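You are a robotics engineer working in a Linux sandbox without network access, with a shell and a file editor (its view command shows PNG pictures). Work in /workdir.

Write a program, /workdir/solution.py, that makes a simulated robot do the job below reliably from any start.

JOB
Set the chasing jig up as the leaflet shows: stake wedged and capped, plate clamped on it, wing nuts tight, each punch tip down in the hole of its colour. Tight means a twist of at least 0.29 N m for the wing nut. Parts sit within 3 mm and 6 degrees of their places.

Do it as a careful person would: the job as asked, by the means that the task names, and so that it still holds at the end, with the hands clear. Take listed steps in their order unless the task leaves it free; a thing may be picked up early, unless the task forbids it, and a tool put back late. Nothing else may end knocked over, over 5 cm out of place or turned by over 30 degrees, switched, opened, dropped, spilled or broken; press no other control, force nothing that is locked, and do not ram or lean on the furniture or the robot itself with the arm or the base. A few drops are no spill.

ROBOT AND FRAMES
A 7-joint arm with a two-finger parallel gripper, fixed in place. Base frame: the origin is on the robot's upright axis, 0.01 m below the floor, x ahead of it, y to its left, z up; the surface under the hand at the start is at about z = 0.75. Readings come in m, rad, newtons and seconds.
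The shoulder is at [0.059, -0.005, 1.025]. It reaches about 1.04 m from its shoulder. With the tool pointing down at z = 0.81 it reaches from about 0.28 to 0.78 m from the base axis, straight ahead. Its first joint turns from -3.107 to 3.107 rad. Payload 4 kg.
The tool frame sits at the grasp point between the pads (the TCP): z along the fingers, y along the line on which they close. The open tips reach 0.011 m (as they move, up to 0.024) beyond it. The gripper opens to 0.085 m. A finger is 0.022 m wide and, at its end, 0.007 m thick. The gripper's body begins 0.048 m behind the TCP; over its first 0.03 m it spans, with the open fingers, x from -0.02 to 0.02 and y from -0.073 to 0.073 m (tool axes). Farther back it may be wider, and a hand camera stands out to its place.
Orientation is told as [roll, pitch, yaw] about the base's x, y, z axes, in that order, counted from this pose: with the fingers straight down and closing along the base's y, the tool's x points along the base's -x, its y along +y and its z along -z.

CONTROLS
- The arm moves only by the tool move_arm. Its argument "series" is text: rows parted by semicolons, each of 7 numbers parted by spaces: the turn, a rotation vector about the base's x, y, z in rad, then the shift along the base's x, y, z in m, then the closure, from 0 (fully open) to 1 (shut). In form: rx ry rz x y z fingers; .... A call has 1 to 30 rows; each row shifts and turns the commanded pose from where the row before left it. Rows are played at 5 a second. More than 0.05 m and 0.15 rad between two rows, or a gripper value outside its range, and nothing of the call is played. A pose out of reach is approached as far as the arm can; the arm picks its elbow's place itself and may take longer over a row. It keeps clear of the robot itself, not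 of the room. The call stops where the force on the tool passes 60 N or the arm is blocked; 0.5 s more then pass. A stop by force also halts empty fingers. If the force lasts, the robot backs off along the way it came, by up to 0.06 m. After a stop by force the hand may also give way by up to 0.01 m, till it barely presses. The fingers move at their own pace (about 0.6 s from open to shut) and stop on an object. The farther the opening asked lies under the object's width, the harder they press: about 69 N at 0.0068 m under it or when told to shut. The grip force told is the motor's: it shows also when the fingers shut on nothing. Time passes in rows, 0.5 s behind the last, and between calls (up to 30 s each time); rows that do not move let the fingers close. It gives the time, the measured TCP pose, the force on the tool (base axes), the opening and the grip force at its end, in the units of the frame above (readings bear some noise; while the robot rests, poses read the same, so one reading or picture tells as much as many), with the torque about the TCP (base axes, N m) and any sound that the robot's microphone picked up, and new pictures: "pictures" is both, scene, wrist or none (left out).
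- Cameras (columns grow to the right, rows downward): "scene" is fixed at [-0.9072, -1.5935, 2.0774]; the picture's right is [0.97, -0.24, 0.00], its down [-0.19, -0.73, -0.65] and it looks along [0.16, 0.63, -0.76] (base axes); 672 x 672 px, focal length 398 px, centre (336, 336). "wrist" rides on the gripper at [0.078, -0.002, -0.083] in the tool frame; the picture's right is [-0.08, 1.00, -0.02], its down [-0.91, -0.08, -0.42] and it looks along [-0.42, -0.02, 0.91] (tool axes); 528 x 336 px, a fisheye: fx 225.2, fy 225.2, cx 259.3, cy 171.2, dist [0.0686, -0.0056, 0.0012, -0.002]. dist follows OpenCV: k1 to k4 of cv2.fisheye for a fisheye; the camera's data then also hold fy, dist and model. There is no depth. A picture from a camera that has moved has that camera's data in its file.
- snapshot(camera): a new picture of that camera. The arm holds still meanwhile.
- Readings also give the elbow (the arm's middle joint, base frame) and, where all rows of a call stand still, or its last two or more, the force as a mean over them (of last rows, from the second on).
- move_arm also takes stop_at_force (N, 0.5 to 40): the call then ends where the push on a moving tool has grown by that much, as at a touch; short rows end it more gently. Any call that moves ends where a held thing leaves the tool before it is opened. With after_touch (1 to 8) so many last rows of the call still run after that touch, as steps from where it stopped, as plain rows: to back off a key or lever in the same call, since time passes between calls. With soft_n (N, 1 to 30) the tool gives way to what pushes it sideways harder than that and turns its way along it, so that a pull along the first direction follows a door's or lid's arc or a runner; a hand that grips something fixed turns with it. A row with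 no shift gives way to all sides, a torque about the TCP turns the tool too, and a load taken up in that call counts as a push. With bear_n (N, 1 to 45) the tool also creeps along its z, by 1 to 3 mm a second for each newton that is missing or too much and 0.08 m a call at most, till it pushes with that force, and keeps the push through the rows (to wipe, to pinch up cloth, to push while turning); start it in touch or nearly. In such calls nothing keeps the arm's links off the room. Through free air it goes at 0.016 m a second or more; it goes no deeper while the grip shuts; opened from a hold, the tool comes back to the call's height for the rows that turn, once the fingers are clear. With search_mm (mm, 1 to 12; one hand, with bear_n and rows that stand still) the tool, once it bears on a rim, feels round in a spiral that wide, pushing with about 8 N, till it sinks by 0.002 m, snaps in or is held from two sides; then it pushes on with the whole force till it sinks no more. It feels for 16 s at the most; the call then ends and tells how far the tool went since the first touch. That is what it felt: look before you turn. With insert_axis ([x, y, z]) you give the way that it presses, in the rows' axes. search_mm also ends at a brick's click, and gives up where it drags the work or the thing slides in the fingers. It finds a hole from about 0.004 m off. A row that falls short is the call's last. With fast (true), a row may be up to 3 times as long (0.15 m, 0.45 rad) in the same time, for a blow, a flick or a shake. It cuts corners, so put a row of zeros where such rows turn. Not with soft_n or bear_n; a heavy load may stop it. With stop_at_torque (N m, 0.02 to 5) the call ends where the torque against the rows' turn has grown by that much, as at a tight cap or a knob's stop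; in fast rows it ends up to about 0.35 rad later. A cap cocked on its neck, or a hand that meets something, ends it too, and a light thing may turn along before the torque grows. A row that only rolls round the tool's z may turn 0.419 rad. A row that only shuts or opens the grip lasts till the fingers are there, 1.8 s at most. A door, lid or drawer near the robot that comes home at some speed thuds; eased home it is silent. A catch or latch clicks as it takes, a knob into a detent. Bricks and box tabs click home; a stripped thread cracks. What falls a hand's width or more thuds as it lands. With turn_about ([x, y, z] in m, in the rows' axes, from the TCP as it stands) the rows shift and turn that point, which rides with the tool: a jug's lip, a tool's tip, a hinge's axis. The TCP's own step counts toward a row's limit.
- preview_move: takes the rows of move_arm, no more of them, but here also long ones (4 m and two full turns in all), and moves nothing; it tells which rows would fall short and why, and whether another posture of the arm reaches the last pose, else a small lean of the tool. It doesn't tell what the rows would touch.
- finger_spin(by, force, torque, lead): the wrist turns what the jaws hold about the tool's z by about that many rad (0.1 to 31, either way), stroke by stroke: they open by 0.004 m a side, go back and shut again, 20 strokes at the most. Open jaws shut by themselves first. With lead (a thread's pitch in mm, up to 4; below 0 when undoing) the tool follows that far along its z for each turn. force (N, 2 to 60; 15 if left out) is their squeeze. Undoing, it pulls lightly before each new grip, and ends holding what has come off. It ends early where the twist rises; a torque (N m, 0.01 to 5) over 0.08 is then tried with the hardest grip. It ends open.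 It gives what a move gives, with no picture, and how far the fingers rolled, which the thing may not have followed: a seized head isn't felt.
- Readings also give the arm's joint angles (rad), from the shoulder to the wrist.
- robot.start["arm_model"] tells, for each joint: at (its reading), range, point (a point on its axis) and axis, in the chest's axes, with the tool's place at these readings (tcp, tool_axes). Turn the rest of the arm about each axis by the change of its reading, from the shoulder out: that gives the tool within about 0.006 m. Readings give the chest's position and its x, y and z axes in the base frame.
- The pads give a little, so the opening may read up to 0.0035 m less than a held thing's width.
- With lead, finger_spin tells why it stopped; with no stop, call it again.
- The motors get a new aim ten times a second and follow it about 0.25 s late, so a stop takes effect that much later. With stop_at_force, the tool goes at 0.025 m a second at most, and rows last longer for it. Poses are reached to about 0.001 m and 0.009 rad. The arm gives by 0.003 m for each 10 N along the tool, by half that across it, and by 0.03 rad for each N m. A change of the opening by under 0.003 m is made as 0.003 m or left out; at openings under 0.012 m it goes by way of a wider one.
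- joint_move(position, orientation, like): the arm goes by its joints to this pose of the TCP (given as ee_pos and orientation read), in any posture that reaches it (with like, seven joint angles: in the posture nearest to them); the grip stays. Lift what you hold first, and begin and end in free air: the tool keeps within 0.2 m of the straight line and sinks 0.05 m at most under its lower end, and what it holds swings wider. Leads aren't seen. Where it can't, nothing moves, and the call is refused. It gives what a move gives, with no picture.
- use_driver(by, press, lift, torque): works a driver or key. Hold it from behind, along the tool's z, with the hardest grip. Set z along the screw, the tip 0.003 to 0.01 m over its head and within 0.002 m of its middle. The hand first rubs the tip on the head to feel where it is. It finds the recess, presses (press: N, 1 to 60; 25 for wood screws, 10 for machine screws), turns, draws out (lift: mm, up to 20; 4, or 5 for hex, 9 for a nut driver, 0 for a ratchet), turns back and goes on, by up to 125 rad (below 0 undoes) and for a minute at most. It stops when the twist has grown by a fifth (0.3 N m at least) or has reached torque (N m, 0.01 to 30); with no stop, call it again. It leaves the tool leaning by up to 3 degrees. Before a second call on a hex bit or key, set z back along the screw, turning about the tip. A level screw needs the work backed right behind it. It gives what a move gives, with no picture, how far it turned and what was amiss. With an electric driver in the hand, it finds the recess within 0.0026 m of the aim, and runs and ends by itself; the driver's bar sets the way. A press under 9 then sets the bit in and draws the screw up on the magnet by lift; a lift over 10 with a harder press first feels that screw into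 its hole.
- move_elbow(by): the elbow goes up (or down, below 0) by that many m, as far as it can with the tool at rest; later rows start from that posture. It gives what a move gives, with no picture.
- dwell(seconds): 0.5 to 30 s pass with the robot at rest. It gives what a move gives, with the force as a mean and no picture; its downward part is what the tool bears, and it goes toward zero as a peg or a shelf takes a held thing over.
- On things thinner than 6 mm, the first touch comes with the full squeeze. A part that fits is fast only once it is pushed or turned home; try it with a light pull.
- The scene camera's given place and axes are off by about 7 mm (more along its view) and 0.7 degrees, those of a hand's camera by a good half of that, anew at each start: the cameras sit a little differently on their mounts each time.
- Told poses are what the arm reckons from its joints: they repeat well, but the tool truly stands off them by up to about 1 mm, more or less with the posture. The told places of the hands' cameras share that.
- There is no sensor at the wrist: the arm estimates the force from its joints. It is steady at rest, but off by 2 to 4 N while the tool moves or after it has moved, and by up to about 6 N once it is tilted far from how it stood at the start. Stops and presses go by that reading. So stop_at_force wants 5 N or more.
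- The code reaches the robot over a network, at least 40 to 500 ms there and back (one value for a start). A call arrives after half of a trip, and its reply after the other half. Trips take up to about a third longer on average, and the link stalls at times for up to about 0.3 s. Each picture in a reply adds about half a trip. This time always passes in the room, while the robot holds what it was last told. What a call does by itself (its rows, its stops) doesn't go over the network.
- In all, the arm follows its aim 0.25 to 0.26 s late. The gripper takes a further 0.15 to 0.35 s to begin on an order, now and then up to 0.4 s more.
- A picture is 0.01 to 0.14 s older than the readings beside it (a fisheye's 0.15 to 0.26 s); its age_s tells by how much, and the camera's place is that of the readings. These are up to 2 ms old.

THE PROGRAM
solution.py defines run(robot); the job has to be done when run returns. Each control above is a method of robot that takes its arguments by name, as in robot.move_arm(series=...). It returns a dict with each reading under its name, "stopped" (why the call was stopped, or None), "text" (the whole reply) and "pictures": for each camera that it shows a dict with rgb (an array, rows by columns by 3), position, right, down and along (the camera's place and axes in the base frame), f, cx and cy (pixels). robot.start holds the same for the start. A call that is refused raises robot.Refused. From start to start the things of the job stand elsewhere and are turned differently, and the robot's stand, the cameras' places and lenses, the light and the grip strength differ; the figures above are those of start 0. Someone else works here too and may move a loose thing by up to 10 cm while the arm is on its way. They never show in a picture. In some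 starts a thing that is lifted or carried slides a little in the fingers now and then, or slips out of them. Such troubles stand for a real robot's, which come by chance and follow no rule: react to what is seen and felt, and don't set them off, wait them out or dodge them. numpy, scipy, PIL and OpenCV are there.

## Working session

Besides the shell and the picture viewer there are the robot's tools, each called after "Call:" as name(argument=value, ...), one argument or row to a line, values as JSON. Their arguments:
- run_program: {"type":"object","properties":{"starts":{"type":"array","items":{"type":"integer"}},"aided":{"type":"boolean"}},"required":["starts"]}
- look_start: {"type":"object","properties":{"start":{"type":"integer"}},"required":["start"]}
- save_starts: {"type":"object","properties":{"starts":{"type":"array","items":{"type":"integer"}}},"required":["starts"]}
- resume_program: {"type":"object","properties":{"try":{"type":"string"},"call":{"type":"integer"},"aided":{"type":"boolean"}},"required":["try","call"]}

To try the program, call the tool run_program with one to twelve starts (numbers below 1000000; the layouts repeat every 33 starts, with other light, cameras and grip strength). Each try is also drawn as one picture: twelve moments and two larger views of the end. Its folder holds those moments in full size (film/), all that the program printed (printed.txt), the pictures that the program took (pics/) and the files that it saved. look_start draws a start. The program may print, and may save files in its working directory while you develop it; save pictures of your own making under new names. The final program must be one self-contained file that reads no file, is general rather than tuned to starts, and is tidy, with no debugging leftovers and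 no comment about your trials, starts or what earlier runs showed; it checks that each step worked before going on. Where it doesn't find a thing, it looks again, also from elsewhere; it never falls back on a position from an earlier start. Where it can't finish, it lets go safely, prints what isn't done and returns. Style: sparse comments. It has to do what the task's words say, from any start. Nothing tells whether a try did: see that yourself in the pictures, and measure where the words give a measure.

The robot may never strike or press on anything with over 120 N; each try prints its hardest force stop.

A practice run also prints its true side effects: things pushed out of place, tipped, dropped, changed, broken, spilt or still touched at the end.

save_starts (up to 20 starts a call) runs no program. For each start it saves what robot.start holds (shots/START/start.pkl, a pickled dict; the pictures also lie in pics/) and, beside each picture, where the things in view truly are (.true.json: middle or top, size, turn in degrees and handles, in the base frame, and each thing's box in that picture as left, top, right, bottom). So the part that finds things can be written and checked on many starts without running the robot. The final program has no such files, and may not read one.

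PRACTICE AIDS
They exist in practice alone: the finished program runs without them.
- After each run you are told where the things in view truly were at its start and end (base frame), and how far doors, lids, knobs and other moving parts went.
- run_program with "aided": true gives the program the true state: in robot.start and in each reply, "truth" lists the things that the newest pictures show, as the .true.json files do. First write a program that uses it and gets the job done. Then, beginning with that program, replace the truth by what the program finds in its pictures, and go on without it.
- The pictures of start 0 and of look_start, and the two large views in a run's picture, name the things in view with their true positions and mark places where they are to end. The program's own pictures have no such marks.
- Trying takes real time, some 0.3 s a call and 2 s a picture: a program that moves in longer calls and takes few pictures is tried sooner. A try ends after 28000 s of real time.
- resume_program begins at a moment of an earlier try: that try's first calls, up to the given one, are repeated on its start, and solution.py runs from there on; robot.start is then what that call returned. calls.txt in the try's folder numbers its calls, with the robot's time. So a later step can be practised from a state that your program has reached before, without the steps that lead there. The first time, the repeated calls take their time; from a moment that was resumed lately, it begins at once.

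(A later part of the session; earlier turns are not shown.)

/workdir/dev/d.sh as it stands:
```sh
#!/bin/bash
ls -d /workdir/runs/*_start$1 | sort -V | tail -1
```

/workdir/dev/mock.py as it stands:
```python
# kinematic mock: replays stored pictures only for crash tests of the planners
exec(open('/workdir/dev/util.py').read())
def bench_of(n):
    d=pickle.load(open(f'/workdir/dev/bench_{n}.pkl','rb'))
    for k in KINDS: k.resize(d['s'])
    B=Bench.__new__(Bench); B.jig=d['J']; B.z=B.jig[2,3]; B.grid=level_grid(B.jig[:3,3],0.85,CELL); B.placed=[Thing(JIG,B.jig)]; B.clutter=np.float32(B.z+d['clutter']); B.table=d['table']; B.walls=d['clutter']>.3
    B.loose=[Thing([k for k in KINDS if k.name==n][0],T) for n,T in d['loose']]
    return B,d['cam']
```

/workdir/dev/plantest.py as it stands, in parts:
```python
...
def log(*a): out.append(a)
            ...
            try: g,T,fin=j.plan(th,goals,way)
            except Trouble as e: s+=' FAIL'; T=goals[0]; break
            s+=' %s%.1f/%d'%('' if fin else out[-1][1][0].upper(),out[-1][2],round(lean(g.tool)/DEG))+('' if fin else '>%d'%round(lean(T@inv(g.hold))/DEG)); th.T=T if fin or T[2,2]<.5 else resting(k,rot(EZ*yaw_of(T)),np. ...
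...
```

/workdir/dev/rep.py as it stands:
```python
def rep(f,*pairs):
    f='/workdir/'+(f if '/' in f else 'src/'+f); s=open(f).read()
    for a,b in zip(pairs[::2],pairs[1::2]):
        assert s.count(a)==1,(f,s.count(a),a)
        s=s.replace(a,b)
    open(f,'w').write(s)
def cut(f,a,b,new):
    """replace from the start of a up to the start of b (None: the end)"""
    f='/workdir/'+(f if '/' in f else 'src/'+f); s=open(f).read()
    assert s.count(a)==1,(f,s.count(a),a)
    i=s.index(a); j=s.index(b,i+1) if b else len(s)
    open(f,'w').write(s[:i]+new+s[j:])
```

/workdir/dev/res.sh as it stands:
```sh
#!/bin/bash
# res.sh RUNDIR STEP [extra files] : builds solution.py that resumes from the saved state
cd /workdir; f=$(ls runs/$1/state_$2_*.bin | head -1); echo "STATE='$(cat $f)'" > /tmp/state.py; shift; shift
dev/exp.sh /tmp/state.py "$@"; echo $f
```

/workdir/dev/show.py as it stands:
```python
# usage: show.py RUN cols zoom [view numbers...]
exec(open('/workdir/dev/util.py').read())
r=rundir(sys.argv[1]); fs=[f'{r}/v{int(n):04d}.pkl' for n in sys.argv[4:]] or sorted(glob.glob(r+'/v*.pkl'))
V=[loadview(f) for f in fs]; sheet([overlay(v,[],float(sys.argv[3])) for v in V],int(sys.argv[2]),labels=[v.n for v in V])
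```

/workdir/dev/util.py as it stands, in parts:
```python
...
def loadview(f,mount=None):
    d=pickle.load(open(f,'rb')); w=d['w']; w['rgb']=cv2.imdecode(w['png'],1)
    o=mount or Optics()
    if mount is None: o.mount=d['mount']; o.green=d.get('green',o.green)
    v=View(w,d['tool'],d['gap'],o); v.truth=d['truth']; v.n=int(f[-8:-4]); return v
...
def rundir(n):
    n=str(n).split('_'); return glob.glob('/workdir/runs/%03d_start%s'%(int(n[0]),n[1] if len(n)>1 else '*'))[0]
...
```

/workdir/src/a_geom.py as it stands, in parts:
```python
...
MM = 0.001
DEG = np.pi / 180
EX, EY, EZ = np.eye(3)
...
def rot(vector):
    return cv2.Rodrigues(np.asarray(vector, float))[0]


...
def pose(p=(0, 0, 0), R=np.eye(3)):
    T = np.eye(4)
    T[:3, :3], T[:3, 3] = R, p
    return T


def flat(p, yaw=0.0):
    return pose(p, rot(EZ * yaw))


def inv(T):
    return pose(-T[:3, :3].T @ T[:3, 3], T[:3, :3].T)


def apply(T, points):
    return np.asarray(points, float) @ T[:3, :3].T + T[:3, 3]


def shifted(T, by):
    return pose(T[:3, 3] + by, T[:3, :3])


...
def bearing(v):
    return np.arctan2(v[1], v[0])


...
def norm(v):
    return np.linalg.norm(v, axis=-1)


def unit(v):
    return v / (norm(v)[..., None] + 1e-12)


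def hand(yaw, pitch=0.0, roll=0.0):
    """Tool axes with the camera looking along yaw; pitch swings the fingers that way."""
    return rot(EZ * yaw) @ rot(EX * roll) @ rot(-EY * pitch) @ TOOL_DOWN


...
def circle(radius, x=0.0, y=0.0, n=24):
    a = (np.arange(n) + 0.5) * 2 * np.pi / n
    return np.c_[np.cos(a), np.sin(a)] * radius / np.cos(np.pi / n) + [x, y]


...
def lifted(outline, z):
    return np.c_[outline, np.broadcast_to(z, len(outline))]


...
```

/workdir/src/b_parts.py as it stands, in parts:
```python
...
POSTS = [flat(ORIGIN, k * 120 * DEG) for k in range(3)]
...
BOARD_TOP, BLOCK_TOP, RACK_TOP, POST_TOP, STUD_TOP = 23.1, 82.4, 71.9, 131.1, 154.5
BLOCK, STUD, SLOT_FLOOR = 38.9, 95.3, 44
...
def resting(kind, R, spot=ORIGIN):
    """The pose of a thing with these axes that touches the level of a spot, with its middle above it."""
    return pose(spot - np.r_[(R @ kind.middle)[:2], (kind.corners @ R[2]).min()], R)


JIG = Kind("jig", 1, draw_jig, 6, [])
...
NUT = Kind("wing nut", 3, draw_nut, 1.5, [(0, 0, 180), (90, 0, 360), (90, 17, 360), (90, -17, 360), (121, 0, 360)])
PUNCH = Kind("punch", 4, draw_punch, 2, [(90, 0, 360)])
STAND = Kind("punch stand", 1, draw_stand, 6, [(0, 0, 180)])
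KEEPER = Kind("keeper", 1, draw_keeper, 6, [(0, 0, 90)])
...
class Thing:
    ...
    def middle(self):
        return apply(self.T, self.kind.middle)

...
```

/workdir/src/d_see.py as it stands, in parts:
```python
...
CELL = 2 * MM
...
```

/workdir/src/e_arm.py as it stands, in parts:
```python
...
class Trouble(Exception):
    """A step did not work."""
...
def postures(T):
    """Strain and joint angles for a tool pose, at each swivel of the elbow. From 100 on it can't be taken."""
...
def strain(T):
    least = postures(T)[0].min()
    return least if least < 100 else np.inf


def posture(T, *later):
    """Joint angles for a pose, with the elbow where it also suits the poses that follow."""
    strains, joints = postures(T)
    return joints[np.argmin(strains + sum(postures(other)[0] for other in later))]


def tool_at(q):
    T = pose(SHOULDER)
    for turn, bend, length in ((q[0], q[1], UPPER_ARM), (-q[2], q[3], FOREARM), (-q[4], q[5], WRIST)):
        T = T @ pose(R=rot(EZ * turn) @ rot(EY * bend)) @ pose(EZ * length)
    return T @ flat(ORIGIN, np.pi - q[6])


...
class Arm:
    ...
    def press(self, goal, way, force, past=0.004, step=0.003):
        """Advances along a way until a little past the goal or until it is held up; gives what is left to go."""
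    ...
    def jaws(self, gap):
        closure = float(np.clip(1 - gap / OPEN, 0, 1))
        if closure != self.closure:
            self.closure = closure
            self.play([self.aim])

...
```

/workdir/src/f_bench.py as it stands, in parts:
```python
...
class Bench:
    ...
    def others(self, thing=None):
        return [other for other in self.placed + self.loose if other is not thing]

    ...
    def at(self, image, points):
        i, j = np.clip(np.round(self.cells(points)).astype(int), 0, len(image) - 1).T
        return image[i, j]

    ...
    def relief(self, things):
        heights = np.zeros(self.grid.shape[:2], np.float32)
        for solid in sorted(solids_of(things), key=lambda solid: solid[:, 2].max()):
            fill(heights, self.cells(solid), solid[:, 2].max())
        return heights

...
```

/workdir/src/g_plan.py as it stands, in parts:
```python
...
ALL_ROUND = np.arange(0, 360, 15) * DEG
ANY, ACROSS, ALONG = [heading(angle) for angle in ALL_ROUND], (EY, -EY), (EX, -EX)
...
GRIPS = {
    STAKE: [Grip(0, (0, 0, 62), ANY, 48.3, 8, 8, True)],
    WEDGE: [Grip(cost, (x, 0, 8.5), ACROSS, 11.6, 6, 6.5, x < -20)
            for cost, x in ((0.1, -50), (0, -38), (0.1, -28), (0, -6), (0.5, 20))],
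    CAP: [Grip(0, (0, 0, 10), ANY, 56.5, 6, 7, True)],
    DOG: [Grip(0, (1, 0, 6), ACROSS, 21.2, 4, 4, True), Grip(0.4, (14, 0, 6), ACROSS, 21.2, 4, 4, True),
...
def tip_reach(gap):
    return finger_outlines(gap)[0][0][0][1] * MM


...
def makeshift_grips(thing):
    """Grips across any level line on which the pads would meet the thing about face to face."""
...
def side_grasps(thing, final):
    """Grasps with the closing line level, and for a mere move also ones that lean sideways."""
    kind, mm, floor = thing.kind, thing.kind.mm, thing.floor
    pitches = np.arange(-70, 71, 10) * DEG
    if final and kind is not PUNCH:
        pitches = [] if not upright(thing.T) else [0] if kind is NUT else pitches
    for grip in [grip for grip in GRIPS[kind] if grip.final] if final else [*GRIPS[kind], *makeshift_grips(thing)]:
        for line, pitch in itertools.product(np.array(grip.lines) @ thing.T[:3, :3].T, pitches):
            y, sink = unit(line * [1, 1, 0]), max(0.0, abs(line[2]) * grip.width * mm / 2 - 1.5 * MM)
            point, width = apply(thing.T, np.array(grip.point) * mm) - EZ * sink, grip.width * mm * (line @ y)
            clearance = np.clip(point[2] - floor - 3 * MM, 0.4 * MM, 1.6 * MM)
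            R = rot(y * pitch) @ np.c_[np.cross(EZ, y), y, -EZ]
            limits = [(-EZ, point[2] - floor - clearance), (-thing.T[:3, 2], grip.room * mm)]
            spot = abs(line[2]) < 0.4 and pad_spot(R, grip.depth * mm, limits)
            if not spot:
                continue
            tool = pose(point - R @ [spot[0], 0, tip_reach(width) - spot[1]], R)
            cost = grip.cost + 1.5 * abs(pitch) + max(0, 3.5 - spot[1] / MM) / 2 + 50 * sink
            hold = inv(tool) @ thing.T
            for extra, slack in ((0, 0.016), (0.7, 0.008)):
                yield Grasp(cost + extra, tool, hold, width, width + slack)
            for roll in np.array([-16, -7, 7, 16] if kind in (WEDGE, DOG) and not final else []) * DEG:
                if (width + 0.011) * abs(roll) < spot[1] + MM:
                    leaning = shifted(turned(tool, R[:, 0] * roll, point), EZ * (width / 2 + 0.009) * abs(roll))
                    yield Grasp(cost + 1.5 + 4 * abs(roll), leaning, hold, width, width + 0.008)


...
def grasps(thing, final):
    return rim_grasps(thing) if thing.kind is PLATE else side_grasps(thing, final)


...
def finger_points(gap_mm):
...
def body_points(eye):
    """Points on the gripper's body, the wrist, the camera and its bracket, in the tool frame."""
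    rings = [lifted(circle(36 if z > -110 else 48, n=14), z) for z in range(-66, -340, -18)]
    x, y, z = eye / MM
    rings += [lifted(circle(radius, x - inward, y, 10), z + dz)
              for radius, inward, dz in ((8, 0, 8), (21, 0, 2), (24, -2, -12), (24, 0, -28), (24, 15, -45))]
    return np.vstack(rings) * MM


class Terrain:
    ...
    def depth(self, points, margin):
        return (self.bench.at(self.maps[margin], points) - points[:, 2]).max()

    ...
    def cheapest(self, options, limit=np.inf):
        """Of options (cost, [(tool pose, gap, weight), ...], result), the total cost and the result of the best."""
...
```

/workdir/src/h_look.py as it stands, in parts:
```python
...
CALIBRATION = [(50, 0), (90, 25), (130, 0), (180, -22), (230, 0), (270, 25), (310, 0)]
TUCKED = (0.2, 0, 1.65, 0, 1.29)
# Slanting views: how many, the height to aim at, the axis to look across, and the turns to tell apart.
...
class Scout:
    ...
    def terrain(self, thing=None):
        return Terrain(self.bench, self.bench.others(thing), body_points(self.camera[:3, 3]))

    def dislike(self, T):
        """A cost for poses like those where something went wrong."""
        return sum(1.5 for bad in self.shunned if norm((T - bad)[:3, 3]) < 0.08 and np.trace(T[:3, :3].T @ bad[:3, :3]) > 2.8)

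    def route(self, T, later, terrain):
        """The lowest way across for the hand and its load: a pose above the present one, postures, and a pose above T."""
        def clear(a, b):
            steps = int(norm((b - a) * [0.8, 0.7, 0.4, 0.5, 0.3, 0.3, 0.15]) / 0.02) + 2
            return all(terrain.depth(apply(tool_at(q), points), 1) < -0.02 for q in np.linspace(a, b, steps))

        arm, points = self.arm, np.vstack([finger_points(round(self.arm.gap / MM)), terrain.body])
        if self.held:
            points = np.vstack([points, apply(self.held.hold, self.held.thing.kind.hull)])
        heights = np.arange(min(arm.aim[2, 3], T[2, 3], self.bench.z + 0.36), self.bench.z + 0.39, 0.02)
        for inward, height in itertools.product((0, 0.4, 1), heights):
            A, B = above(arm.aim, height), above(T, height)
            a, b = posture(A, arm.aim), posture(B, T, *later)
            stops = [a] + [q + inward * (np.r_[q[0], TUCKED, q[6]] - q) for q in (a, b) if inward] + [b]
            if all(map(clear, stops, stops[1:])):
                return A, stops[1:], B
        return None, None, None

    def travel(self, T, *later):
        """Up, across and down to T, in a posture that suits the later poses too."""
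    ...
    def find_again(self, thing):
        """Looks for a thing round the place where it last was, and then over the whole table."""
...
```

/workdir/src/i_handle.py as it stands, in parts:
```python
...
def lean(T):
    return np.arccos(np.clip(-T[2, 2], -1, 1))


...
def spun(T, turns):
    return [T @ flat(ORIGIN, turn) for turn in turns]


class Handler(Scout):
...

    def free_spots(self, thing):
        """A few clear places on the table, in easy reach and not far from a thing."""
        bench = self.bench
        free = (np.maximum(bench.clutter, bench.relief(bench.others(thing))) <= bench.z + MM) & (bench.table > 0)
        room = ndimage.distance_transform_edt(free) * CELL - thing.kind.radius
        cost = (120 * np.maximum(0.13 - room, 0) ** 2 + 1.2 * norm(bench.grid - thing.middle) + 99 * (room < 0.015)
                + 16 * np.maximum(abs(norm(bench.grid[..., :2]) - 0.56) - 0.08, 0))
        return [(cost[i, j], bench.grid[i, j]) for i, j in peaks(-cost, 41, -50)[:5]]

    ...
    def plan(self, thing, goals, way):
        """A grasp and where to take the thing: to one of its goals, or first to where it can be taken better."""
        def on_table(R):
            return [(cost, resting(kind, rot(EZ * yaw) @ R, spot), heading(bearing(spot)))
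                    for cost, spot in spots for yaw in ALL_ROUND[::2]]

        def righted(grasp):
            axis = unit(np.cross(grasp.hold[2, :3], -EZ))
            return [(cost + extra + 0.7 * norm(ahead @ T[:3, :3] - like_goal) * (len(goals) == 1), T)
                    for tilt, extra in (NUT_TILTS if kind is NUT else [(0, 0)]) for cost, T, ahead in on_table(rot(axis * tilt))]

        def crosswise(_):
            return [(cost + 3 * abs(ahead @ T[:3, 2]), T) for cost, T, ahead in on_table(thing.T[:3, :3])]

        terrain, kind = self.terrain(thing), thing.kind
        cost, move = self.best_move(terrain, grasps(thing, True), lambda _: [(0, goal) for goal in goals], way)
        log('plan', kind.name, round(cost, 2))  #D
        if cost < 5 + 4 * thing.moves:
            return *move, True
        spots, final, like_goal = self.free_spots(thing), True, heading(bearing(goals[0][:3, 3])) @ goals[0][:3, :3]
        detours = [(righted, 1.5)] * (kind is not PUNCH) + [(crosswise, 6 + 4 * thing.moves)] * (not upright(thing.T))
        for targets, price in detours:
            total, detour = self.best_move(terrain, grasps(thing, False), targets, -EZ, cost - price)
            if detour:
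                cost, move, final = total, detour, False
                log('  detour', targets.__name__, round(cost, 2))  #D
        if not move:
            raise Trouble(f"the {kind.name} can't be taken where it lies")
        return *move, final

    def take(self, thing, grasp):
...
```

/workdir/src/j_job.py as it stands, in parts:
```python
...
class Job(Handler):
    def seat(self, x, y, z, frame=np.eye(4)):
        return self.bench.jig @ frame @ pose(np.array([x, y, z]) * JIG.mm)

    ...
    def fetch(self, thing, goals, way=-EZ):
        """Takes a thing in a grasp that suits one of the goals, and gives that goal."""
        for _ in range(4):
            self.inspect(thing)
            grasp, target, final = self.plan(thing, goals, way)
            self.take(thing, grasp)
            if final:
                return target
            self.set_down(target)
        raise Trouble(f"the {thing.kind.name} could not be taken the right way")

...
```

```bash
cd /workdir && cat > /tmp/p.py <<'E'
exec(open('/workdir/dev/rep.py').read())
rep('g_plan.py','''    """Points on the gripper's body, the wrist, the camera and its bracket, in the tool frame."""
    rings = [lifted(circle(36 if z > -110 else 48, n=14), z) for z in range(-66, -340, -18)]
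''','''    """Points on the gripper's body and its plug, the wrist, the camera and its bracket, in the tool frame."""
    rings = [lifted(circle(36 if z > -110 else 48, n=14), z) for z in range(-66, -340, -18)]
    rings += itertools.product([-54], (-16, 0, 16), (-83, -105, -127))
''',
'''    for grip in [grip for grip in GRIPS[kind] if grip.final] if final else [*GRIPS[kind], *makeshift_grips(thing)]:
        for line, pitch in itertools.product(np.array(grip.lines) @ thing.T[:3, :3].T, pitches):
''','''    grips = [(grip, pitches) for grip in GRIPS[kind] if grip.final or not final]
    if not final:
        grips += [(grip, pitches[abs(pitches) < 25 * DEG]) for grip in makeshift_grips(thing)]
    for grip, pitches in grips:
        for line, pitch in itertools.product(np.array(grip.lines) @ thing.T[:3, :3].T, pitches):
''')
rep('e_arm.py','''def tool_at(q):''','''def posture_like(T, joints):
    return min(postures(T)[1], key=lambda q: norm(q - joints))


def tool_at(q):''')
rep('h_look.py','TUCKED = (0.2, 0, 1.65, 0, 1.29)','TUCKED = (0.1, 0, 1.45, 0, 1.5)',
'self.bench.z + 0.39, 0.02)','self.bench.z + 0.45, 0.02)',
'a, b = posture(A, arm.aim), posture(B, T, *later)','a, b = posture_like(A, arm.joints), posture(B, T, *later)')
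cut('i_handle.py','    def free_spots(self','        cost = (120','''    def room_round(self, thing, level):
        """For each cell, how far it is from the table's edge and from anything else that stands above a level."""
        bench = self.bench
        free = np.maximum(bench.clutter, bench.relief(bench.others(thing))) <= level + 2 * MM
        return ndimage.distance_transform_edt(free & (bench.table > 0)) * CELL

    def free_spots(self, thing):
        """A few clear places on the table, in easy reach and not far from a thing."""
        bench = self.bench
        room = self.room_round(thing, bench.z) - thing.kind.radius
''')
rep('i_handle.py','''        if not move:
            raise Trouble(f"the {kind.name} can't be taken where it lies")
        return *move, final
''','''        return move and (*move, final)

    def drag(self, thing):
        """Draws a low thing out of a tight place under the tips of the shut fingers."""
        arm, room, top = self.arm, self.room_round(thing, thing.floor), thing.middle + EZ * (thing.middle[2] - thing.floor)
        paths = [top + np.outer(np.linspace(0, 0.06, 7), way) for way in ANY]
        paths = [(self.bench.at(room, path), path[-1]) for path in paths]
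        options, leans = [], np.array([0, -15, 15, -30, 30]) * DEG
        for (widths, end), yaw, pitch, roll in itertools.product(paths, ALL_ROUND[::2], leans, leans[:3]):
            if widths.min() > min(widths[0] - CELL, thing.kind.radius):
                R = hand(yaw, pitch, roll)
                A, B = (pose(spot - R[:, 2] * tip_reach(0), R) for spot in (top, end))
                cost = 40 * max(0, 0.1 - widths[-1]) + 10 * abs(norm(end[:2]) - 0.56) + 3 * lean(A) + self.dislike(A)
                options.append((cost, [(A, 0, 1), (B, 0, 0.5)], (A, end - top)))
        _, move = self.terrain(thing).cheapest(options)
        if not move or top[2] - thing.floor > 0.03:
            raise Trouble(f"the {thing.kind.name} can't be taken where it lies")
        T, shift = move
        arm.jaws(0)
        self.travel(shifted(T, EZ * 0.02), T)
        self.shunned.append(T)
        left = arm.press(T, -EZ, 5, 0.008)
        if left < 0.008:
            arm.move(shift, 0.005, bear_n=5, insert_axis=[0, 0, -1])
        log('dragged', thing.kind.name, round(left / MM, 1), (shift / MM).round(), 'lean', round(lean(T) / DEG), arm.force)  #D
        arm.move(EZ * 0.03)
        self.find_again(thing)
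''')
rep('j_job.py','''            grasp, target, final = self.plan(thing, goals, way)
            self.take(thing, grasp)
''','''            move = self.plan(thing, goals, way)
            if not move:
                self.drag(thing)
                continue
            grasp, target, final = move
            self.take(thing, grasp)
''')
rep('dev/plantest.py','except Trouble as e: s+=','except TypeError as e: s+=')
E
python3 /tmp/p.py; (python3 dev/plantest.py 0 2 6 7 8 11 13 > /tmp/o1 & python3 dev/plantest.py 16 18 19 21 24 26 27 > /tmp/o2; wait; cat /tmp/o1 /tmp/o2); dev/res.sh 030_start5 11; sed -n '288,296p' runs/030_start5/calls.txt | cut -c1-100
```

```text
0 9 s: pla 3.8/48, win R4.1/20>55 0.0/0, win R2.7/20>55 0.0/0, win R2.7/20>55 0.0/0
2 9 s: pla 3.6/48, win R3.6/20>55 0.0/0, win R5.2/20>46 0.0/0, win R3.2/20>55 0.0/0
6 5 s: pla 3.6/48, win R3.6/30>45 0.0/0, win R6.3/0>66 0.0/0, win R2.6/20>55 0.0/0
7 9 s: pla 4.3/48, dog R3.2/0>0 0.2/0, win C2.1/0>0 R2.1/40>50 0.0/0, win R3.9/30>45 0.1/0, win R3.1/20>55 0.0/0
8 11 s: pla 3.5/48, win R4.0/30>45 0.0/0, win R3.0/20>55 0.0/0, win C0.9/10>10 R3.9/30>45 0.0/0
11 10 s: pla 3.6/48, dog R1.9/10>10 0.2/0, win C3.5/0>0 R3.4/30>45 0.0/0, win R5.0/10>56 0.0/0, win R3.3/20>55 0.0/0
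13 9 s: pla 3.5/48, win C4.0/0>0 R3.0/20>55 0.0/0, win R3.7/40>50 0.0/0, win R2.7/40>35 0.0/0
16 23 s: wed R6.0/19>10 0.3/0, pla 4.5/48, win C3.6/0>0 R2.7/40>50 0.0/0, win C1.4/0>0 R2.6/40>50 0.0/0, win C1.1/0>0 C0.6/0>0 C0.6/0>0
18 8 s: pla 3.7/48, win R4.2/20>55 0.0/0, win R2.9/20>55 0.0/0, win R2.5/20>55 0.0/0
19 17 s: pla 3.5/48, dog R1.7/0>0 0.3/0, win C1.9/0>0 C1.0/0>0 C1.0/0>0, win R2.8/20>55 0.0/0, win R7.2/10>56 0.0/0
21 7 s: wed R6.7/40>40 R6.3/16>0 0.5/0, pla 3.6/48, win R7.4/10>56 0.0/0, win R6.1/10>56 0.0/0, win R3.1/30>45 0.0/0
24 11 s: wed R4.0/20>20 0.3/0, pla 4.5/48, dog R2.7/0>0 0.2/0, win C2.7/0>0 R4.3/40>50 0.0/0, win R2.1/40>50 0.0/0, win R2.5/20>55 0.0/0
26 9 s: pla 3.5/48, win C3.9/0>0 R2.4/50>40 0.0/0, win R3.1/40>50 0.0/0, win C1.6/20>20 R2.7/50>40 0.0/0
27 4 s: pla 4.0/48, win R4.0/40>50 0.0/0, win R2.6/50>40 0.0/0, win R4.6/10>56 0.0/0
runs/030_start5/state_11_275.bin
288 599.7 s move_arm
289 600.5 s move_arm
290 602.0 s move_arm
291 604.0 s move_arm
292 605.2 s move_arm
293 606.1 s move_arm
294 608.6 s joint_move
295 609.4 s move_arm
296 611.3 s move_arm
```

```bash
cd /workdir && cat > /tmp/a.py <<'E'
exec(open('/workdir/dev/mock.py').read())
out=[]
def log(*a): out.append(a)
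for n in (16,19):
    B,cam=bench_of(n); print([(t.T[2,:3].round(2),round((t.floor-B.z)/MM,1)) for t in B.loose if t.kind is NUT],JIG.mm,cam[:3,3])
for n in (16,0,27):
    B,cam=bench_of(n); j=Job.__new__(Job); j.bench=B; j.camera=cam; j.shunned=[]; j.held=None
    th=[t for t in B.loose if t.kind is NUT][0]; B.loose=[t for t in B.loose if t.kind in(STAND,PUNCH,KEEPER)]+[th]
    spot=j.free_spots(th)[0][1]; print(n,JIG.mm,spot)
    for k,(rest,_) in enumerate(NUT.rests[1:]):
        s=''
        for yaw in range(0,360,45):
            th.T=flat(spot,bearing(spot)+yaw*DEG)@rest; out.clear()
            g,T,fin=j.plan(th,spun(j.seat(STUD,0,STUD_TOP-3,POSTS[0]),ALL_ROUND),-EZ)
            s+=' %s%.1f/%d'%('' if fin else out[-1][1][0].upper(),out[-1][2],round(lean(g.tool)/DEG))+('' if fin else '>%d'%round(lean(T@inv(g.hold))/DEG))
        print(k,s)
E
python3 /tmp/a.py
```

```text
[(array([-0.86,  0.  , -0.52]), np.float64(0.0)), (array([-1.  , -0.01,  0.  ]), np.float64(0.0)), (array([-1.,  0.,  0.]), np.float64(-0.0))] 0.0010928617863943195 [ 0.0892  0.0054 -0.0812]
[(array([-1.,  0.,  0.]), np.float64(0.0)), (array([-1.,  0.,  0.]), np.float64(0.0)), (array([-0.86, -0.  , -0.52]), np.float64(0.0))] 0.0010542384945595815 [ 0.0757 -0.0009 -0.0741]
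16 0.0010928617863943195 [ 0.5892 -0.1466  0.7463]
0  R3.5/20>55 R3.4/30>45 R4.5/20>46 R3.4/30>45 R4.3/20>55 R3.1/40>35 R3.5/20>55 R4.6/10>56
1  R4.4/20>55 R4.6/20>55 R5.8/20>46 R4.5/20>55 R5.2/20>55 R4.2/50>40 R4.4/20>55 R5.5/10>56
2  R4.3/20>55 R4.5/20>55 R5.8/20>46 R4.4/20>55 R5.1/20>55 R4.2/50>40 R4.3/20>55 R5.4/10>56
3  C0.6/0>0 C1.2/0>0 C0.6/0>0 C1.2/0>0 C0.6/0>0 C1.2/0>0 C0.6/0>0 C1.2/0>0
0 0.0009912921608849305 [ 0.5118 -0.2846  0.7501]
0  R2.6/20>55 R3.1/30>45 R3.0/40>50 R2.7/20>55 R3.4/20>55 R2.5/40>50 R2.2/50>40 R2.6/20>55
1  R3.8/20>55 R4.4/20>55 R4.4/20>55 R4.0/20>55 R4.6/20>55 R3.8/50>40 R3.2/50>40 R3.8/20>55
2  R3.8/20>55 R4.4/20>55 R4.4/20>55 R4.0/20>55 R4.6/20>55 R3.8/50>40 R3.2/50>40 R3.8/20>55
3  C0.5/0>0 C1.1/0>0 C0.5/0>0 C1.1/0>0 C0.5/0>0 C1.1/0>0 C0.5/0>0 C1.1/0>0
27 0.0009781572610411968 [0.5484 0.05   0.7429]
0  R4.2/10>56 R3.9/30>45 R3.2/30>45 R3.1/20>55 R3.9/20>55 R2.9/40>50 R2.4/60>30 R2.8/40>50
1  R5.5/20>46 R5.1/20>46 R5.0/20>46 R4.2/50>40 R5.5/10>56 R4.2/50>40 R3.4/60>30 R4.2/50>40
2  R5.5/20>46 R5.1/20>46 R5.0/20>46 R4.2/50>40 R5.5/10>56 R4.2/50>40 R3.4/60>30 R4.2/50>40
3  C0.6/0>0 C1.2/0>0 C0.6/0>0 C1.2/0>0 C0.6/0>0 C1.2/0>0 C0.6/0>0 C1.2/0>0
```

```bash
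cd /workdir && cat > /tmp/a.py <<'E'
exec(open('/workdir/dev/mock.py').read())
def log(*a): pass
B,cam=bench_of(0); j=Job.__new__(Job); j.bench=B; j.camera=cam; j.shunned=[]; j.held=None
th=[t for t in B.loose if t.kind is NUT][0]; B.loose=[t for t in B.loose if t.kind in(STAND,PUNCH,KEEPER)]+[th]
spot=j.free_spots(th)[0][1]; ter=j.terrain(th)
th.T=flat(spot,bearing(spot)+270*DEG)@NUT.rests[4][0]
for g in grasps(th,False):
    if lean(g.tool)>25*DEG and g.opening>g.width+.01:
        T=g.tool; f,b=apply(T,finger_points(round(g.opening/MM))),apply(T,ter.body)
        axis=unit(np.cross(g.hold[2,:3],-EZ)); P=resting(NUT,rot(axis*24*DEG),spot)@inv(g.hold)
        print(round(g.cost,1),round(lean(T)/DEG),'cam up' if T[2,0]>0 else 'cam dn',round(ter.depth(f,0)/MM,1),round(ter.depth(b,1)/MM),round(strain(T),1),'put',round(lean(P)/DEG),round(ter.depth(apply(P,finger_points(48)),0)/MM,1),round(ter.depth(apply(P,ter.body),1)/MM))
E
python3 /tmp/a.py
```

```text
2.0 70 cam dn -2.5 107 0.0 put 145 90.6 408
2.2 60 cam dn -2.9 80 0.0 put 155 96.6 402
2.1 50 cam dn -3.4 62 0.0 put 147 83.1 305
1.8 40 cam dn -3.7 22 0.0 put 137 72.7 272
1.4 30 cam dn -3.7 -42 0.0 put 127 59.3 230
1.4 30 cam up -3.7 -66 0.0 put 127 59.3 230
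1.8 40 cam up -3.7 -50 0.0 put 137 72.7 272
2.1 50 cam up -3.4 -13 0.0 put 147 83.1 305
2.2 60 cam up -2.9 32 0.0 put 155 96.6 402
2.0 70 cam up -2.5 59 0.0 put 145 90.6 408
2.1 70 cam dn -1.4 108 0.0 put 145 88.8 406
2.3 60 cam dn -1.9 81 0.0 put 155 94.8 400
2.2 50 cam dn -2.4 56 0.0 put 147 81.3 303
1.9 40 cam dn -2.7 23 0.0 put 137 70.9 270
1.5 30 cam dn -2.7 -49 0.0 put 127 57.5 228
1.5 30 cam up -2.7 -65 0.0 put 127 57.5 228
1.9 40 cam up -2.7 -53 0.0 put 137 70.9 270
2.2 50 cam up -2.4 -12 0.0 put 147 81.3 303
2.3 60 cam up -1.9 33 0.0 put 155 94.8 400
2.1 70 cam up -1.4 60 0.0 put 145 88.8 406
```

```bash
cd /workdir && cat > /tmp/p.py <<'E'
exec(open('/workdir/dev/rep.py').read())
rep('i_handle.py','''            return [(cost + 3 * abs(ahead @ T[:3, 2]), T) for cost, T, ahead in on_table(thing.T[:3, :3])]
''','''            axis = thing.T[:3, 2]
            level = rot(unit(np.cross(axis, EZ)) * max(0, -np.arcsin(axis[2]))) @ thing.T[:3, :3]
            return [(cost + 3 * abs(ahead @ T[:3, 2]), T) for cost, T, ahead in on_table(level)]
''')
E
python3 /tmp/p.py; python3 dev/plantest.py 16 19; echo LAST=12 > /tmp/l.py; dev/res.sh 030_start5 11 /tmp/l.py
```

```text
16 15 s: wed R6.0/19>10 0.3/0, pla 4.5/48, win C3.6/0>0 R2.7/40>50 0.0/0, win C1.4/0>0 R2.6/40>50 0.0/0, win C1.9/0>31 R2.6/40>50 0.0/0
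19 9 s: pla 3.5/48, dog R1.7/0>0 0.3/0, win C2.4/0>31 R3.3/20>55 0.0/0, win R2.8/20>55 0.0/0, win R7.2/10>56 0.0/0
runs/030_start5/state_11_275.bin
```

Call:
resume_program(
  try="030_start5",
  call=293,
  aided=true,
)

```text
start 5: the program crashed; ended at 606 s after 0 calls; force stops 0; side effects: none; picture: runs/033_start5/film.png
truly, at the start (base frame, m): round steel stake middle [0.671, 0.032, 0.787], turned -174.0 degrees; pale wedge middle [0.545, 0.389, 0.758], turned 12.0 degrees; leather cap middle [0.474, 0.321, 0.757], turned 59.0 degrees; fish scale plate middle [0.685, 0.311, 0.757], turned 123.0 degrees; clamp dog middle [0.352, -0.507, 0.752], turned -13.0 degrees; clamp dog middle [0.239, -0.485, 0.752], turned -17.0 degrees; clamp dog middle [0.554, -0.373, 0.752], turned 75.0 degrees; red banded punch middle [0.423, -0.325, 0.803], turned 160.0 degrees; yellow banded punch middle [0.416, -0.37, 0.803], turned -105.0 degrees; green banded punch middle [0.409, -0.414, 0.803], turned 89.0 degrees; blue banded punch middle [0.431, -0.281, 0.803], turned 100.0 degrees; wing nut middle [0.179, -0.401, 0.756], turned 170.0 degrees; wing nut middle [0.35, -0.246, 0.756], turned -91.0 degrees; wing nut middle [0.312, -0.317, 0.756], turned 52.0 degrees; stake keeper middle [0.569, 0.13, 0.768], turned -78.0 degrees; leaflet middle [0.795, -0.135, 0.89], turned -105.0 degrees
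truly, at the end (base frame, m): round steel stake middle [0.447, -0.041, 0.82], turned 76.0 degrees; pale wedge middle [0.429, -0.036, 0.804], turned -104.0 degrees; leather cap middle [0.447, -0.04, 0.856], turned 43.0 degrees; fish scale plate middle [0.447, -0.042, 0.875], turned 49.0 degrees; clamp dog middle [0.421, 0.054, 0.89], turned 106.0 degrees; clamp dog middle [0.378, -0.112, 0.89], turned -134.0 degrees; clamp dog middle [0.543, -0.065, 0.89], turned -14.0 degrees; red banded punch middle [0.423, -0.325, 0.803], turned 160.0 degrees; yellow banded punch middle [0.416, -0.37, 0.803], turned -105.0 degrees; green banded punch middle [0.409, -0.414, 0.803], turned 89.0 degrees; blue banded punch middle [0.431, -0.281, 0.803], turned 100.0 degrees; wing nut middle [0.348, -0.239, 0.755], turned -109.0 degrees; wing nut middle [0.312, -0.317, 0.756], turned 52.0 degrees; punch stand middle [0.42, -0.348, 0.774], turned -99.0 degrees; chasing beater middle [0.621, -0.547, 0.768], turned -45.0 degrees
Traceback (most recent call last):
  File "solution.py", line 1828, in run
    job = Job(robot)
  File "solution.py", line 1187, in __init__
    self.camera = inv(self.arm.tool) @ self.arm.view().camera()
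                                       ~~~~~~~~~~~~~^^
  File "solution.py", line 847, in view
    return View(self.reply["pictures"]["wrist"], self.tool, self.gap, self.optics)
                ~~~~~~~~~~~~~~~~~~~~~~^^^^^^^^^
KeyError: 'wrist'
```

```bash
cd /workdir && cut -c1-170 $(dev/d.sh 5)/log.txt
```

```text
(no output)
```

Call:
resume_program(
  try="030_start5",
  call=295,
  aided=true,
)

```text
start 5: the program ran to its end; ended at 1008 s after 172 calls; force stops 0; side effects: none; picture: runs/034_start5/film.png
truly, at the start (base frame, m): round steel stake middle [0.671, 0.032, 0.787], turned -174.0 degrees; pale wedge middle [0.545, 0.389, 0.758], turned 12.0 degrees; leather cap middle [0.474, 0.321, 0.757], turned 59.0 degrees; fish scale plate middle [0.685, 0.311, 0.757], turned 123.0 degrees; clamp dog middle [0.352, -0.507, 0.752], turned -13.0 degrees; clamp dog middle [0.239, -0.485, 0.752], turned -17.0 degrees; clamp dog middle [0.554, -0.373, 0.752], turned 75.0 degrees; red banded punch middle [0.423, -0.325, 0.803], turned 160.0 degrees; yellow banded punch middle [0.416, -0.37, 0.803], turned -105.0 degrees; green banded punch middle [0.409, -0.414, 0.803], turned 89.0 degrees; blue banded punch middle [0.431, -0.281, 0.803], turned 100.0 degrees; wing nut middle [0.179, -0.401, 0.756], turned 170.0 degrees; wing nut middle [0.35, -0.246, 0.756], turned -91.0 degrees; wing nut middle [0.312, -0.317, 0.756], turned 52.0 degrees; stake keeper middle [0.569, 0.13, 0.768], turned -78.0 degrees; leaflet middle [0.795, -0.135, 0.89], turned -105.0 degrees
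truly, at the end (base frame, m): pale wedge middle [0.429, -0.036, 0.804], turned -104.0 degrees; fish scale plate middle [0.447, -0.042, 0.875], turned 49.0 degrees; clamp dog middle [0.421, 0.054, 0.89], turned 106.0 degrees; clamp dog middle [0.378, -0.112, 0.89], turned -134.0 degrees; clamp dog middle [0.543, -0.065, 0.89], turned -14.0 degrees; red banded punch middle [0.423, -0.325, 0.803], turned 160.0 degrees; yellow banded punch middle [0.416, -0.37, 0.803], turned -105.0 degrees; green banded punch middle [0.409, -0.414, 0.803], turned 89.0 degrees; blue banded punch middle [0.431, -0.281, 0.803], turned 100.0 degrees; wing nut middle [0.179, -0.401, 0.756], turned 170.0 degrees; wing nut middle [0.471, 0.293, 0.755], turned 41.0 degrees; wing nut middle [0.544, -0.066, 0.914], turned -15.0 degrees; stake keeper middle [0.569, 0.13, 0.768], turned -78.0 degrees; punch stand middle [0.42, -0.348, 0.774], turned -99.0 degrees; leaflet middle [0.795, -0.135, 0.89], turned -105.0 degrees
The chasing jig is set up.
```

```bash
cd /workdir && cut -c1-170 $(dev/d.sh 5)/log.txt
```

```text
[0] ===== 11 start wing nut 1 t 609.4 cpu 0
[2] locate wing nut 0.04 0.85 rest 90/0 8 | err [ 0.4 -0.5 -0.7] yaw -2.9 tilt 90 
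[6]   slant rest 90/17 | err [ 0.2 -0.4 -0.6] yaw 0.3 tilt 90 
[6] plan wing nut inf
[12] dragged wing nut 0.4 [-58. -16.   0.] lean 15 [2.  2.1 5.2]
[16] locate wing nut 0.16 1.13 rest 90/0 8 | err [129.1 -29.   -0.7] yaw -14.0 tilt 121 
[16] locate wing nut 0.16 1.12 rest 90/17 8 | err [131.4 -32.5  -0.6] yaw -35.6 tilt 121 
[16] locate wing nut 0.16 1.1 rest 90/0 8 | err [125.5 -28.6  -0.7] yaw 35.9 tilt 121 
[16] locate wing nut 0.16 1.05 rest 90/17 8 | err [124.1 -28.4  -0.6] yaw 35.6 tilt 121 
[16] locate wing nut 0.16 1.0 rest 90/-17 8 | err [-1.2 -1.  -1.6] yaw -1.3 tilt 90 
[16] locate wing nut 0.16 0.96 rest 121/0 7 | err [134.4 -35.3  -1.4] yaw 43.9 tilt 121 
[18] locate wing nut 0.04 0.46 rest 90/-17 61 | err [110.7 -24.3  52.6] yaw -27.2 tilt 121 
[18] TROUBLE the wing nut is not where it was
[20] locate wing nut 0.16 1.02 rest 0/0 10 | err [131.6 -33.6   1. ] yaw 26.4 tilt 90 
[20] locate wing nut 0.16 0.78 rest 90/0 32 | err [173.2 -13.2  23.7] yaw -16.0 tilt 121 
[20] locate wing nut 0.16 0.77 rest 121/0 7 | err [-0.6  0.3 -1.4] yaw -0.1 tilt 121 
[22] locate wing nut 0.04 0.93 rest 121/0 7 | err [ 0.6  0.3 -1.4] yaw -0.0 tilt 121 
[26]   slant rest 121/0 | err [ 0.8  0.2 -1.4] yaw 0.0 tilt 121 
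[26] plan wing nut inf
[34] dragged wing nut 1.4 [-58. -16.   0.] lean 15 [3.1 1.3 4.2]
[38] locate wing nut 0.16 1.0 rest 90/-17 8 | err [-1.1 -0.9 -1.6] yaw -1.6 tilt 90 
[38] locate wing nut 0.16 0.99 rest 121/0 7 | err [135.3 -35.6  -1.4] yaw -39.4 tilt 121 
[40] locate wing nut 0.04 0.48 rest 90/-17 61 | err [112.1 -27.   52.6] yaw -27.9 tilt 121 
[40] TROUBLE the wing nut is not where it was
[42] locate wing nut 0.16 0.75 rest 121/0 83 | err [10.5 49.  74.3] yaw -26.7 tilt 121 
[44] locate wing nut 0.04 0.7 rest 0/0 86 | err [37.1 20.8 77.7] yaw 7.8 tilt 121 
[44] TROUBLE the wing nut is not where it was
[46] locate wing nut 0.16 0.93 rest 90/-17 8 | err [-1.9 -1.9 -1.6] yaw -4.3 tilt 90 
[46] locate wing nut 0.16 0.86 rest 121/0 7 | err [ 0.5 -1.3 -1.4] yaw -0.3 tilt 121 
[48] locate wing nut 0.04 0.9 rest 121/0 7 | err [ 0.7 -0.6 -1.4] yaw 0.5 tilt 121 
[52]   slant rest 121/0 | err [ 1.  -0.5 -1.4] yaw 0.5 tilt 121 
[52] plan wing nut inf
[60] dragged wing nut 2.6 [-58. -16.   0.] lean 15 [2.7 2.  5.8]
[64] locate wing nut 0.16 1.05 rest 121/0 7 | err [132.1 -41.3  -1.4] yaw -37.5 tilt 121 
[64] locate wing nut 0.16 0.97 rest 90/-17 8 | err [-0.7 -1.  -1.6] yaw -4.8 tilt 90 
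[64] locate wing nut 0.16 0.91 rest 90/0 8 | err [-2.  -1.6 -1.7] yaw 0.0 tilt 90 
[64] locate wing nut 0.16 0.84 rest 121/0 7 | err [-0.4 -1.4 -1.4] yaw -0.6 tilt 121 
[66] locate wing nut 0.04 0.84 rest 121/0 7 | err [-0.7 -1.1 -1.4] yaw -0.5 tilt 121 
[68]   slant rest 121/0 | err [-0.3 -0.7 -1.4] yaw 1.0 tilt 121 
[68] plan wing nut inf
[75] dragged wing nut 5.6 [-58. -16.   0.] lean 21 [ 1.   0.8 -0.2]
[80] locate wing nut 0.16 1.07 rest 90/-17 8 | err [-1.2 -0.6 -1.6] yaw -3.1 tilt 90 
[80] locate wing nut 0.16 0.96 rest 90/17 8 | err [-0.9  0.2 -1.6] yaw 2.1 tilt 90 
[80] locate wing nut 0.16 0.89 rest 121/0 7 | err [-0.6 -0.7 -1.4] yaw -0.2 tilt 121 
[82] locate wing nut 0.04 0.93 rest 121/0 7 | err [-0.3 -0.7 -1.4] yaw 0.4 tilt 121 
[86]   slant rest 121/0 | err [ 0.1 -0.8 -1.4] yaw 0.5 tilt 121 
[86] plan wing nut inf
[93] dragged wing nut 5.7 [-58. -16.   0.] lean 15 [3.3 2.4 5.4]
[97] locate wing nut 0.16 1.11 rest 90/-17 8 | err [-0.9 -1.  -1.6] yaw -3.8 tilt 90 
[97] locate wing nut 0.16 0.97 rest 90/17 8 | err [-0.7  0.1 -1.6] yaw 2.7 tilt 90 
[97] locate wing nut 0.16 0.93 rest 121/0 7 | err [-1.  -1.4 -1.4] yaw -0.7 tilt 121 
[99] locate wing nut 0.04 1.0 rest 121/0 7 | err [-0.2 -1.4 -1.4] yaw -1.0 tilt 121 
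[101]   slant rest 121/0 | err [ 0.  -1.3 -1.4] yaw -0.6 tilt 121 
[101] plan wing nut inf
[101]   detour crosswise 2.56
[104] hover wing nut 0.96 [-1.3  0.7  0. ] | err [-1.3 -0.6 -1.4] yaw -0.3 tilt 121 
[107] gripped wing nut 0.0 68.9 lean 10
[108] ref [ 0.1 -0.2 -0. ] | err [-0.6 -0.8 -1.3] yaw -0.2 tilt 121 
[115] reseat wing nut 1.21 1.65 [ 0.3 -0.7 -1.7] [-0.  -4.7 -0. ] | err [ 1.1 -0.3  0.2] yaw 0.3 tilt 84  gap 0.0
[115]    SLID | err [ 1.4 -1.  -1.5] yaw 0.3 tilt 84 
[116] set down 0.5
[118] TROUBLE the wing nut could not be taken the right way
[124] locate wing nut 0.04 0.99 rest 90/0 8 | err [-1.2 -1.  -1.7] yaw -0.2 tilt 90 
[128]   slant rest 90/-1 | err [-1.3 -0.3 -1.6] yaw -2.1 tilt 90 
[128] plan wing nut inf
[128]   detour righted 5.58
[133] hover wing nut 1.13 [ 0.7 -0.6  0. ] | err [-0.6 -1.  -1.6] yaw 1.4 tilt 90 
[136] gripped wing nut 0.0 68.9 lean 20
[137] ref [ 0.3 -0.5  0.1] | err [-0.3  0.1 -1.3] yaw -0.8 tilt 90 
[142] reseat wing nut 1.24 1.35 [ 0.3  0.  -0.5] [0.  2.1 0. ] | err [-1.4 -0.5 -0.8] yaw -0.8 tilt 24  gap 0.0
[143] set down 0.6
[149] locate wing nut 0.04 0.92 rest 0/0 10 | err [-0.4 -0.6 -1. ] yaw -1.7 tilt 0 
[149] plan wing nut 0.0
[152] hover wing nut 1.16 [0.  0.7 0. ] | err [-0.4  0.1 -1. ] yaw -0.1 tilt 0 
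[154] gripped wing nut 0.0 68.9 lean 0
[155] ref [-0.3  0.5 -0. ] | err [-0.5 -1.  -0.4] yaw -1.8 tilt 0 
[161] reseat wing nut 1.51 1.5 [-0.3 -0.5  0.5] [-0.  -0.7  0. ] | err [ 0.2 -1.2 -1.7] yaw -0.3 tilt 0  gap 0.0
[161] jig shift [-0.2  0.   0. ] 0.7
[164] pressed -2.8 [-0.   0.1 -2.8] [-1.   1.9  0.7]
[168] on stud 0.61 [-0.1  0.   7.7] | err [ 0.3 -0.7 -0.9] yaw 2.4 tilt 0 
[169] ===== end t 1002.8
[172] END stake 
[172] END wedge 
[172] END cap 
[172] END plate | err [ 1.  -0.4 -0.3] yaw 26.6 tilt 0 
[172] END dog | err [-0.1 -1.3 -0.2] yaw -0.4 tilt 0 
[172] END dog | err [-0.6 -0.6 -0.2] yaw -0.4 tilt 0 
[172] END dog | err [-0.1 -0.5 -0.2] yaw -0.4 tilt 0 
[172] END wing nut | err [ 0.3 -0.7 -0.9] yaw 2.4 tilt 0 
```

```bash
cd /workdir && python3 dev/show.py 34_5 3 1 6 16 20 22 42 48; cat > /tmp/a.py <<'E'
exec(open('/workdir/dev/util.py').read())
for f in sorted(glob.glob(rundir('34_5')+'/v*.pkl'))[:22]:
    v=loadview(f); print(v.n,[(t['centre'],t['yaw'],t['tilt']) for t in v.truth if 'nut' in t['name'] and t['centre'][1]>-.3])
E
python3 /tmp/a.py; sed -n '10,13p;32,35p' runs/034_start5/trace.txt | sed -E 's/([0-9]\.[0-9]{4})[0-9]+/\1/g; s/the force on the tool changed.*got ee/ee/' | cut -c1-260
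```

```text
2 [([0.348, -0.239, 0.755], -109.0, 90)]
6 [([0.348, -0.239, 0.755], -109.0, 90)]
16 [([0.343, -0.24, 0.755], -110.0, 121)]
18 [([0.343, -0.24, 0.755], -110.0, 121)]
20 [([0.343, -0.24, 0.755], -110.0, 121)]
22 [([0.343, -0.24, 0.755], -110.0, 121)]
26 [([0.343, -0.24, 0.755], -110.0, 121)]
38 [([0.342, -0.237, 0.755], -112.0, 121)]
40 [([0.342, -0.237, 0.755], -112.0, 121)]
42 [([0.342, -0.237, 0.755], -112.0, 121)]
44 [([0.342, -0.237, 0.755], -112.0, 121)]
46 [([0.342, -0.237, 0.755], -112.0, 121)]
48 [([0.342, -0.237, 0.755], -112.0, 121)]
52 [([0.342, -0.237, 0.755], -112.0, 121)]
64 [([0.342, -0.236, 0.755], -109.0, 121)]
66 [([0.342, -0.236, 0.755], -109.0, 121)]
68 [([0.342, -0.236, 0.755], -109.0, 121)]
80 [([0.322, -0.237, 0.755], -108.0, 121)]
82 [([0.322, -0.237, 0.755], -108.0, 121)]
86 [([0.322, -0.237, 0.755], -108.0, 121)]
97 [([0.265, -0.251, 0.755], -108.0, 121)]
99 [([0.265, -0.251, 0.755], -108.0, 121)]
10 move_arm {'n': 2, 'd': [-0.4, -0.5, -80.0], 'g': 0.0} -> ee_pos=[0.3442, -0.2448, 0.8048] orientation=[0.002, -0.264, 1.049] ft_force=[1.0, -1.5, 1.0] torque=[0.26, 0.19, 0.01] finger_gap=0.0 grip_force=52.3 joint angles=[-0.908, 0.597, 0.007, 2.002, -0.394
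11 move_arm {'stop_at_force': 5, 'n': 10, 'd': [0.0, 0.0, -28.0], 'g': 0.0} -> stopped=stopped in row 9: ee_pos=[0.3445, -0.2458, 0.786] orientation=[0.0, -0.262, 1.047] ft_force=[-0.1, -0.2, 1.1] torque=[0.16, -0.18, -0.15] finger_gap=0.0 grip_force=52.4 join
12 move_arm {'bear_n': 5, 'insert_axis': [0, 0, -1], 'n': 13, 'd': [-58.0, -15.5, 0.0], 'g': 0.0} -> ee_pos=[0.2881, -0.2611, 0.7733] orientation=[-0.005, -0.264, 1.051] ft_force=[2.0, 2.1, 5.2] torque=[-0.24, -0.3, -0.32] finger_gap=0.0 grip_force=51.8 joint 
13 move_arm {'n': 2, 'd': [0.0, 0.0, 30.0], 'g': 0.0} -> ee_pos=[0.2854, -0.2605, 0.8009] orientation=[-0.003, -0.262, 1.049] ft_force=[-0.4, 0.7, -0.8] torque=[0.11, -0.07, -0.12] finger_gap=0.0 grip_force=52.0 joint angles=[-1.052, 0.578, 0.016, 2.075, -0.38
32 move_arm {'stop_at_force': 5, 'n': 5, 'd': [0.0, 0.0, -13.4], 'g': 0.0} -> stopped=stopped in row 3: ee_pos=[0.3444, -0.2468, 0.7857] orientation=[-0.003, -0.264, 1.565] ft_force=[0.8, 0.6, 0.3] torque=[0.14, -0.27, -0.01] finger_gap=0.0 grip_force=55.5 joi
33 move_arm {'stop_at_force': 5, 'n': 4, 'd': [0.0, 0.0, -9.6], 'g': 0.0} -> stopped=stopped in row 3: ee_pos=[0.3443, -0.2473, 0.7855] orientation=[-0.003, -0.264, 1.565] ft_force=[0.5, 0.9, 0.7] torque=[0.07, -0.34, -0.04] finger_gap=0.0 grip_force=54.9 join
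34 move_arm {'bear_n': 5, 'insert_axis': [0, 0, -1], 'n': 12, 'd': [-58.0, -15.5, 0.0], 'g': 0.0} -> ee_pos=[0.2873, -0.2626, 0.7732] orientation=[-0.007, -0.262, 1.566] ft_force=[3.1, 1.3, 4.2] torque=[0.06, 0.01, -0.18] finger_gap=0.0 grip_force=55.0 joint a
35 move_arm {'n': 2, 'd': [0.0, 0.0, 30.0], 'g': 0.0} -> ee_pos=[0.2866, -0.2622, 0.8013] orientation=[-0.007, -0.26, 1.566] ft_force=[-0.8, -0.1, -0.6] torque=[0.1, -0.14, -0.22] finger_gap=0.0 grip_force=54.9 joint angles=[-0.979, 0.616, 0.021, 1.972, -0.229
```

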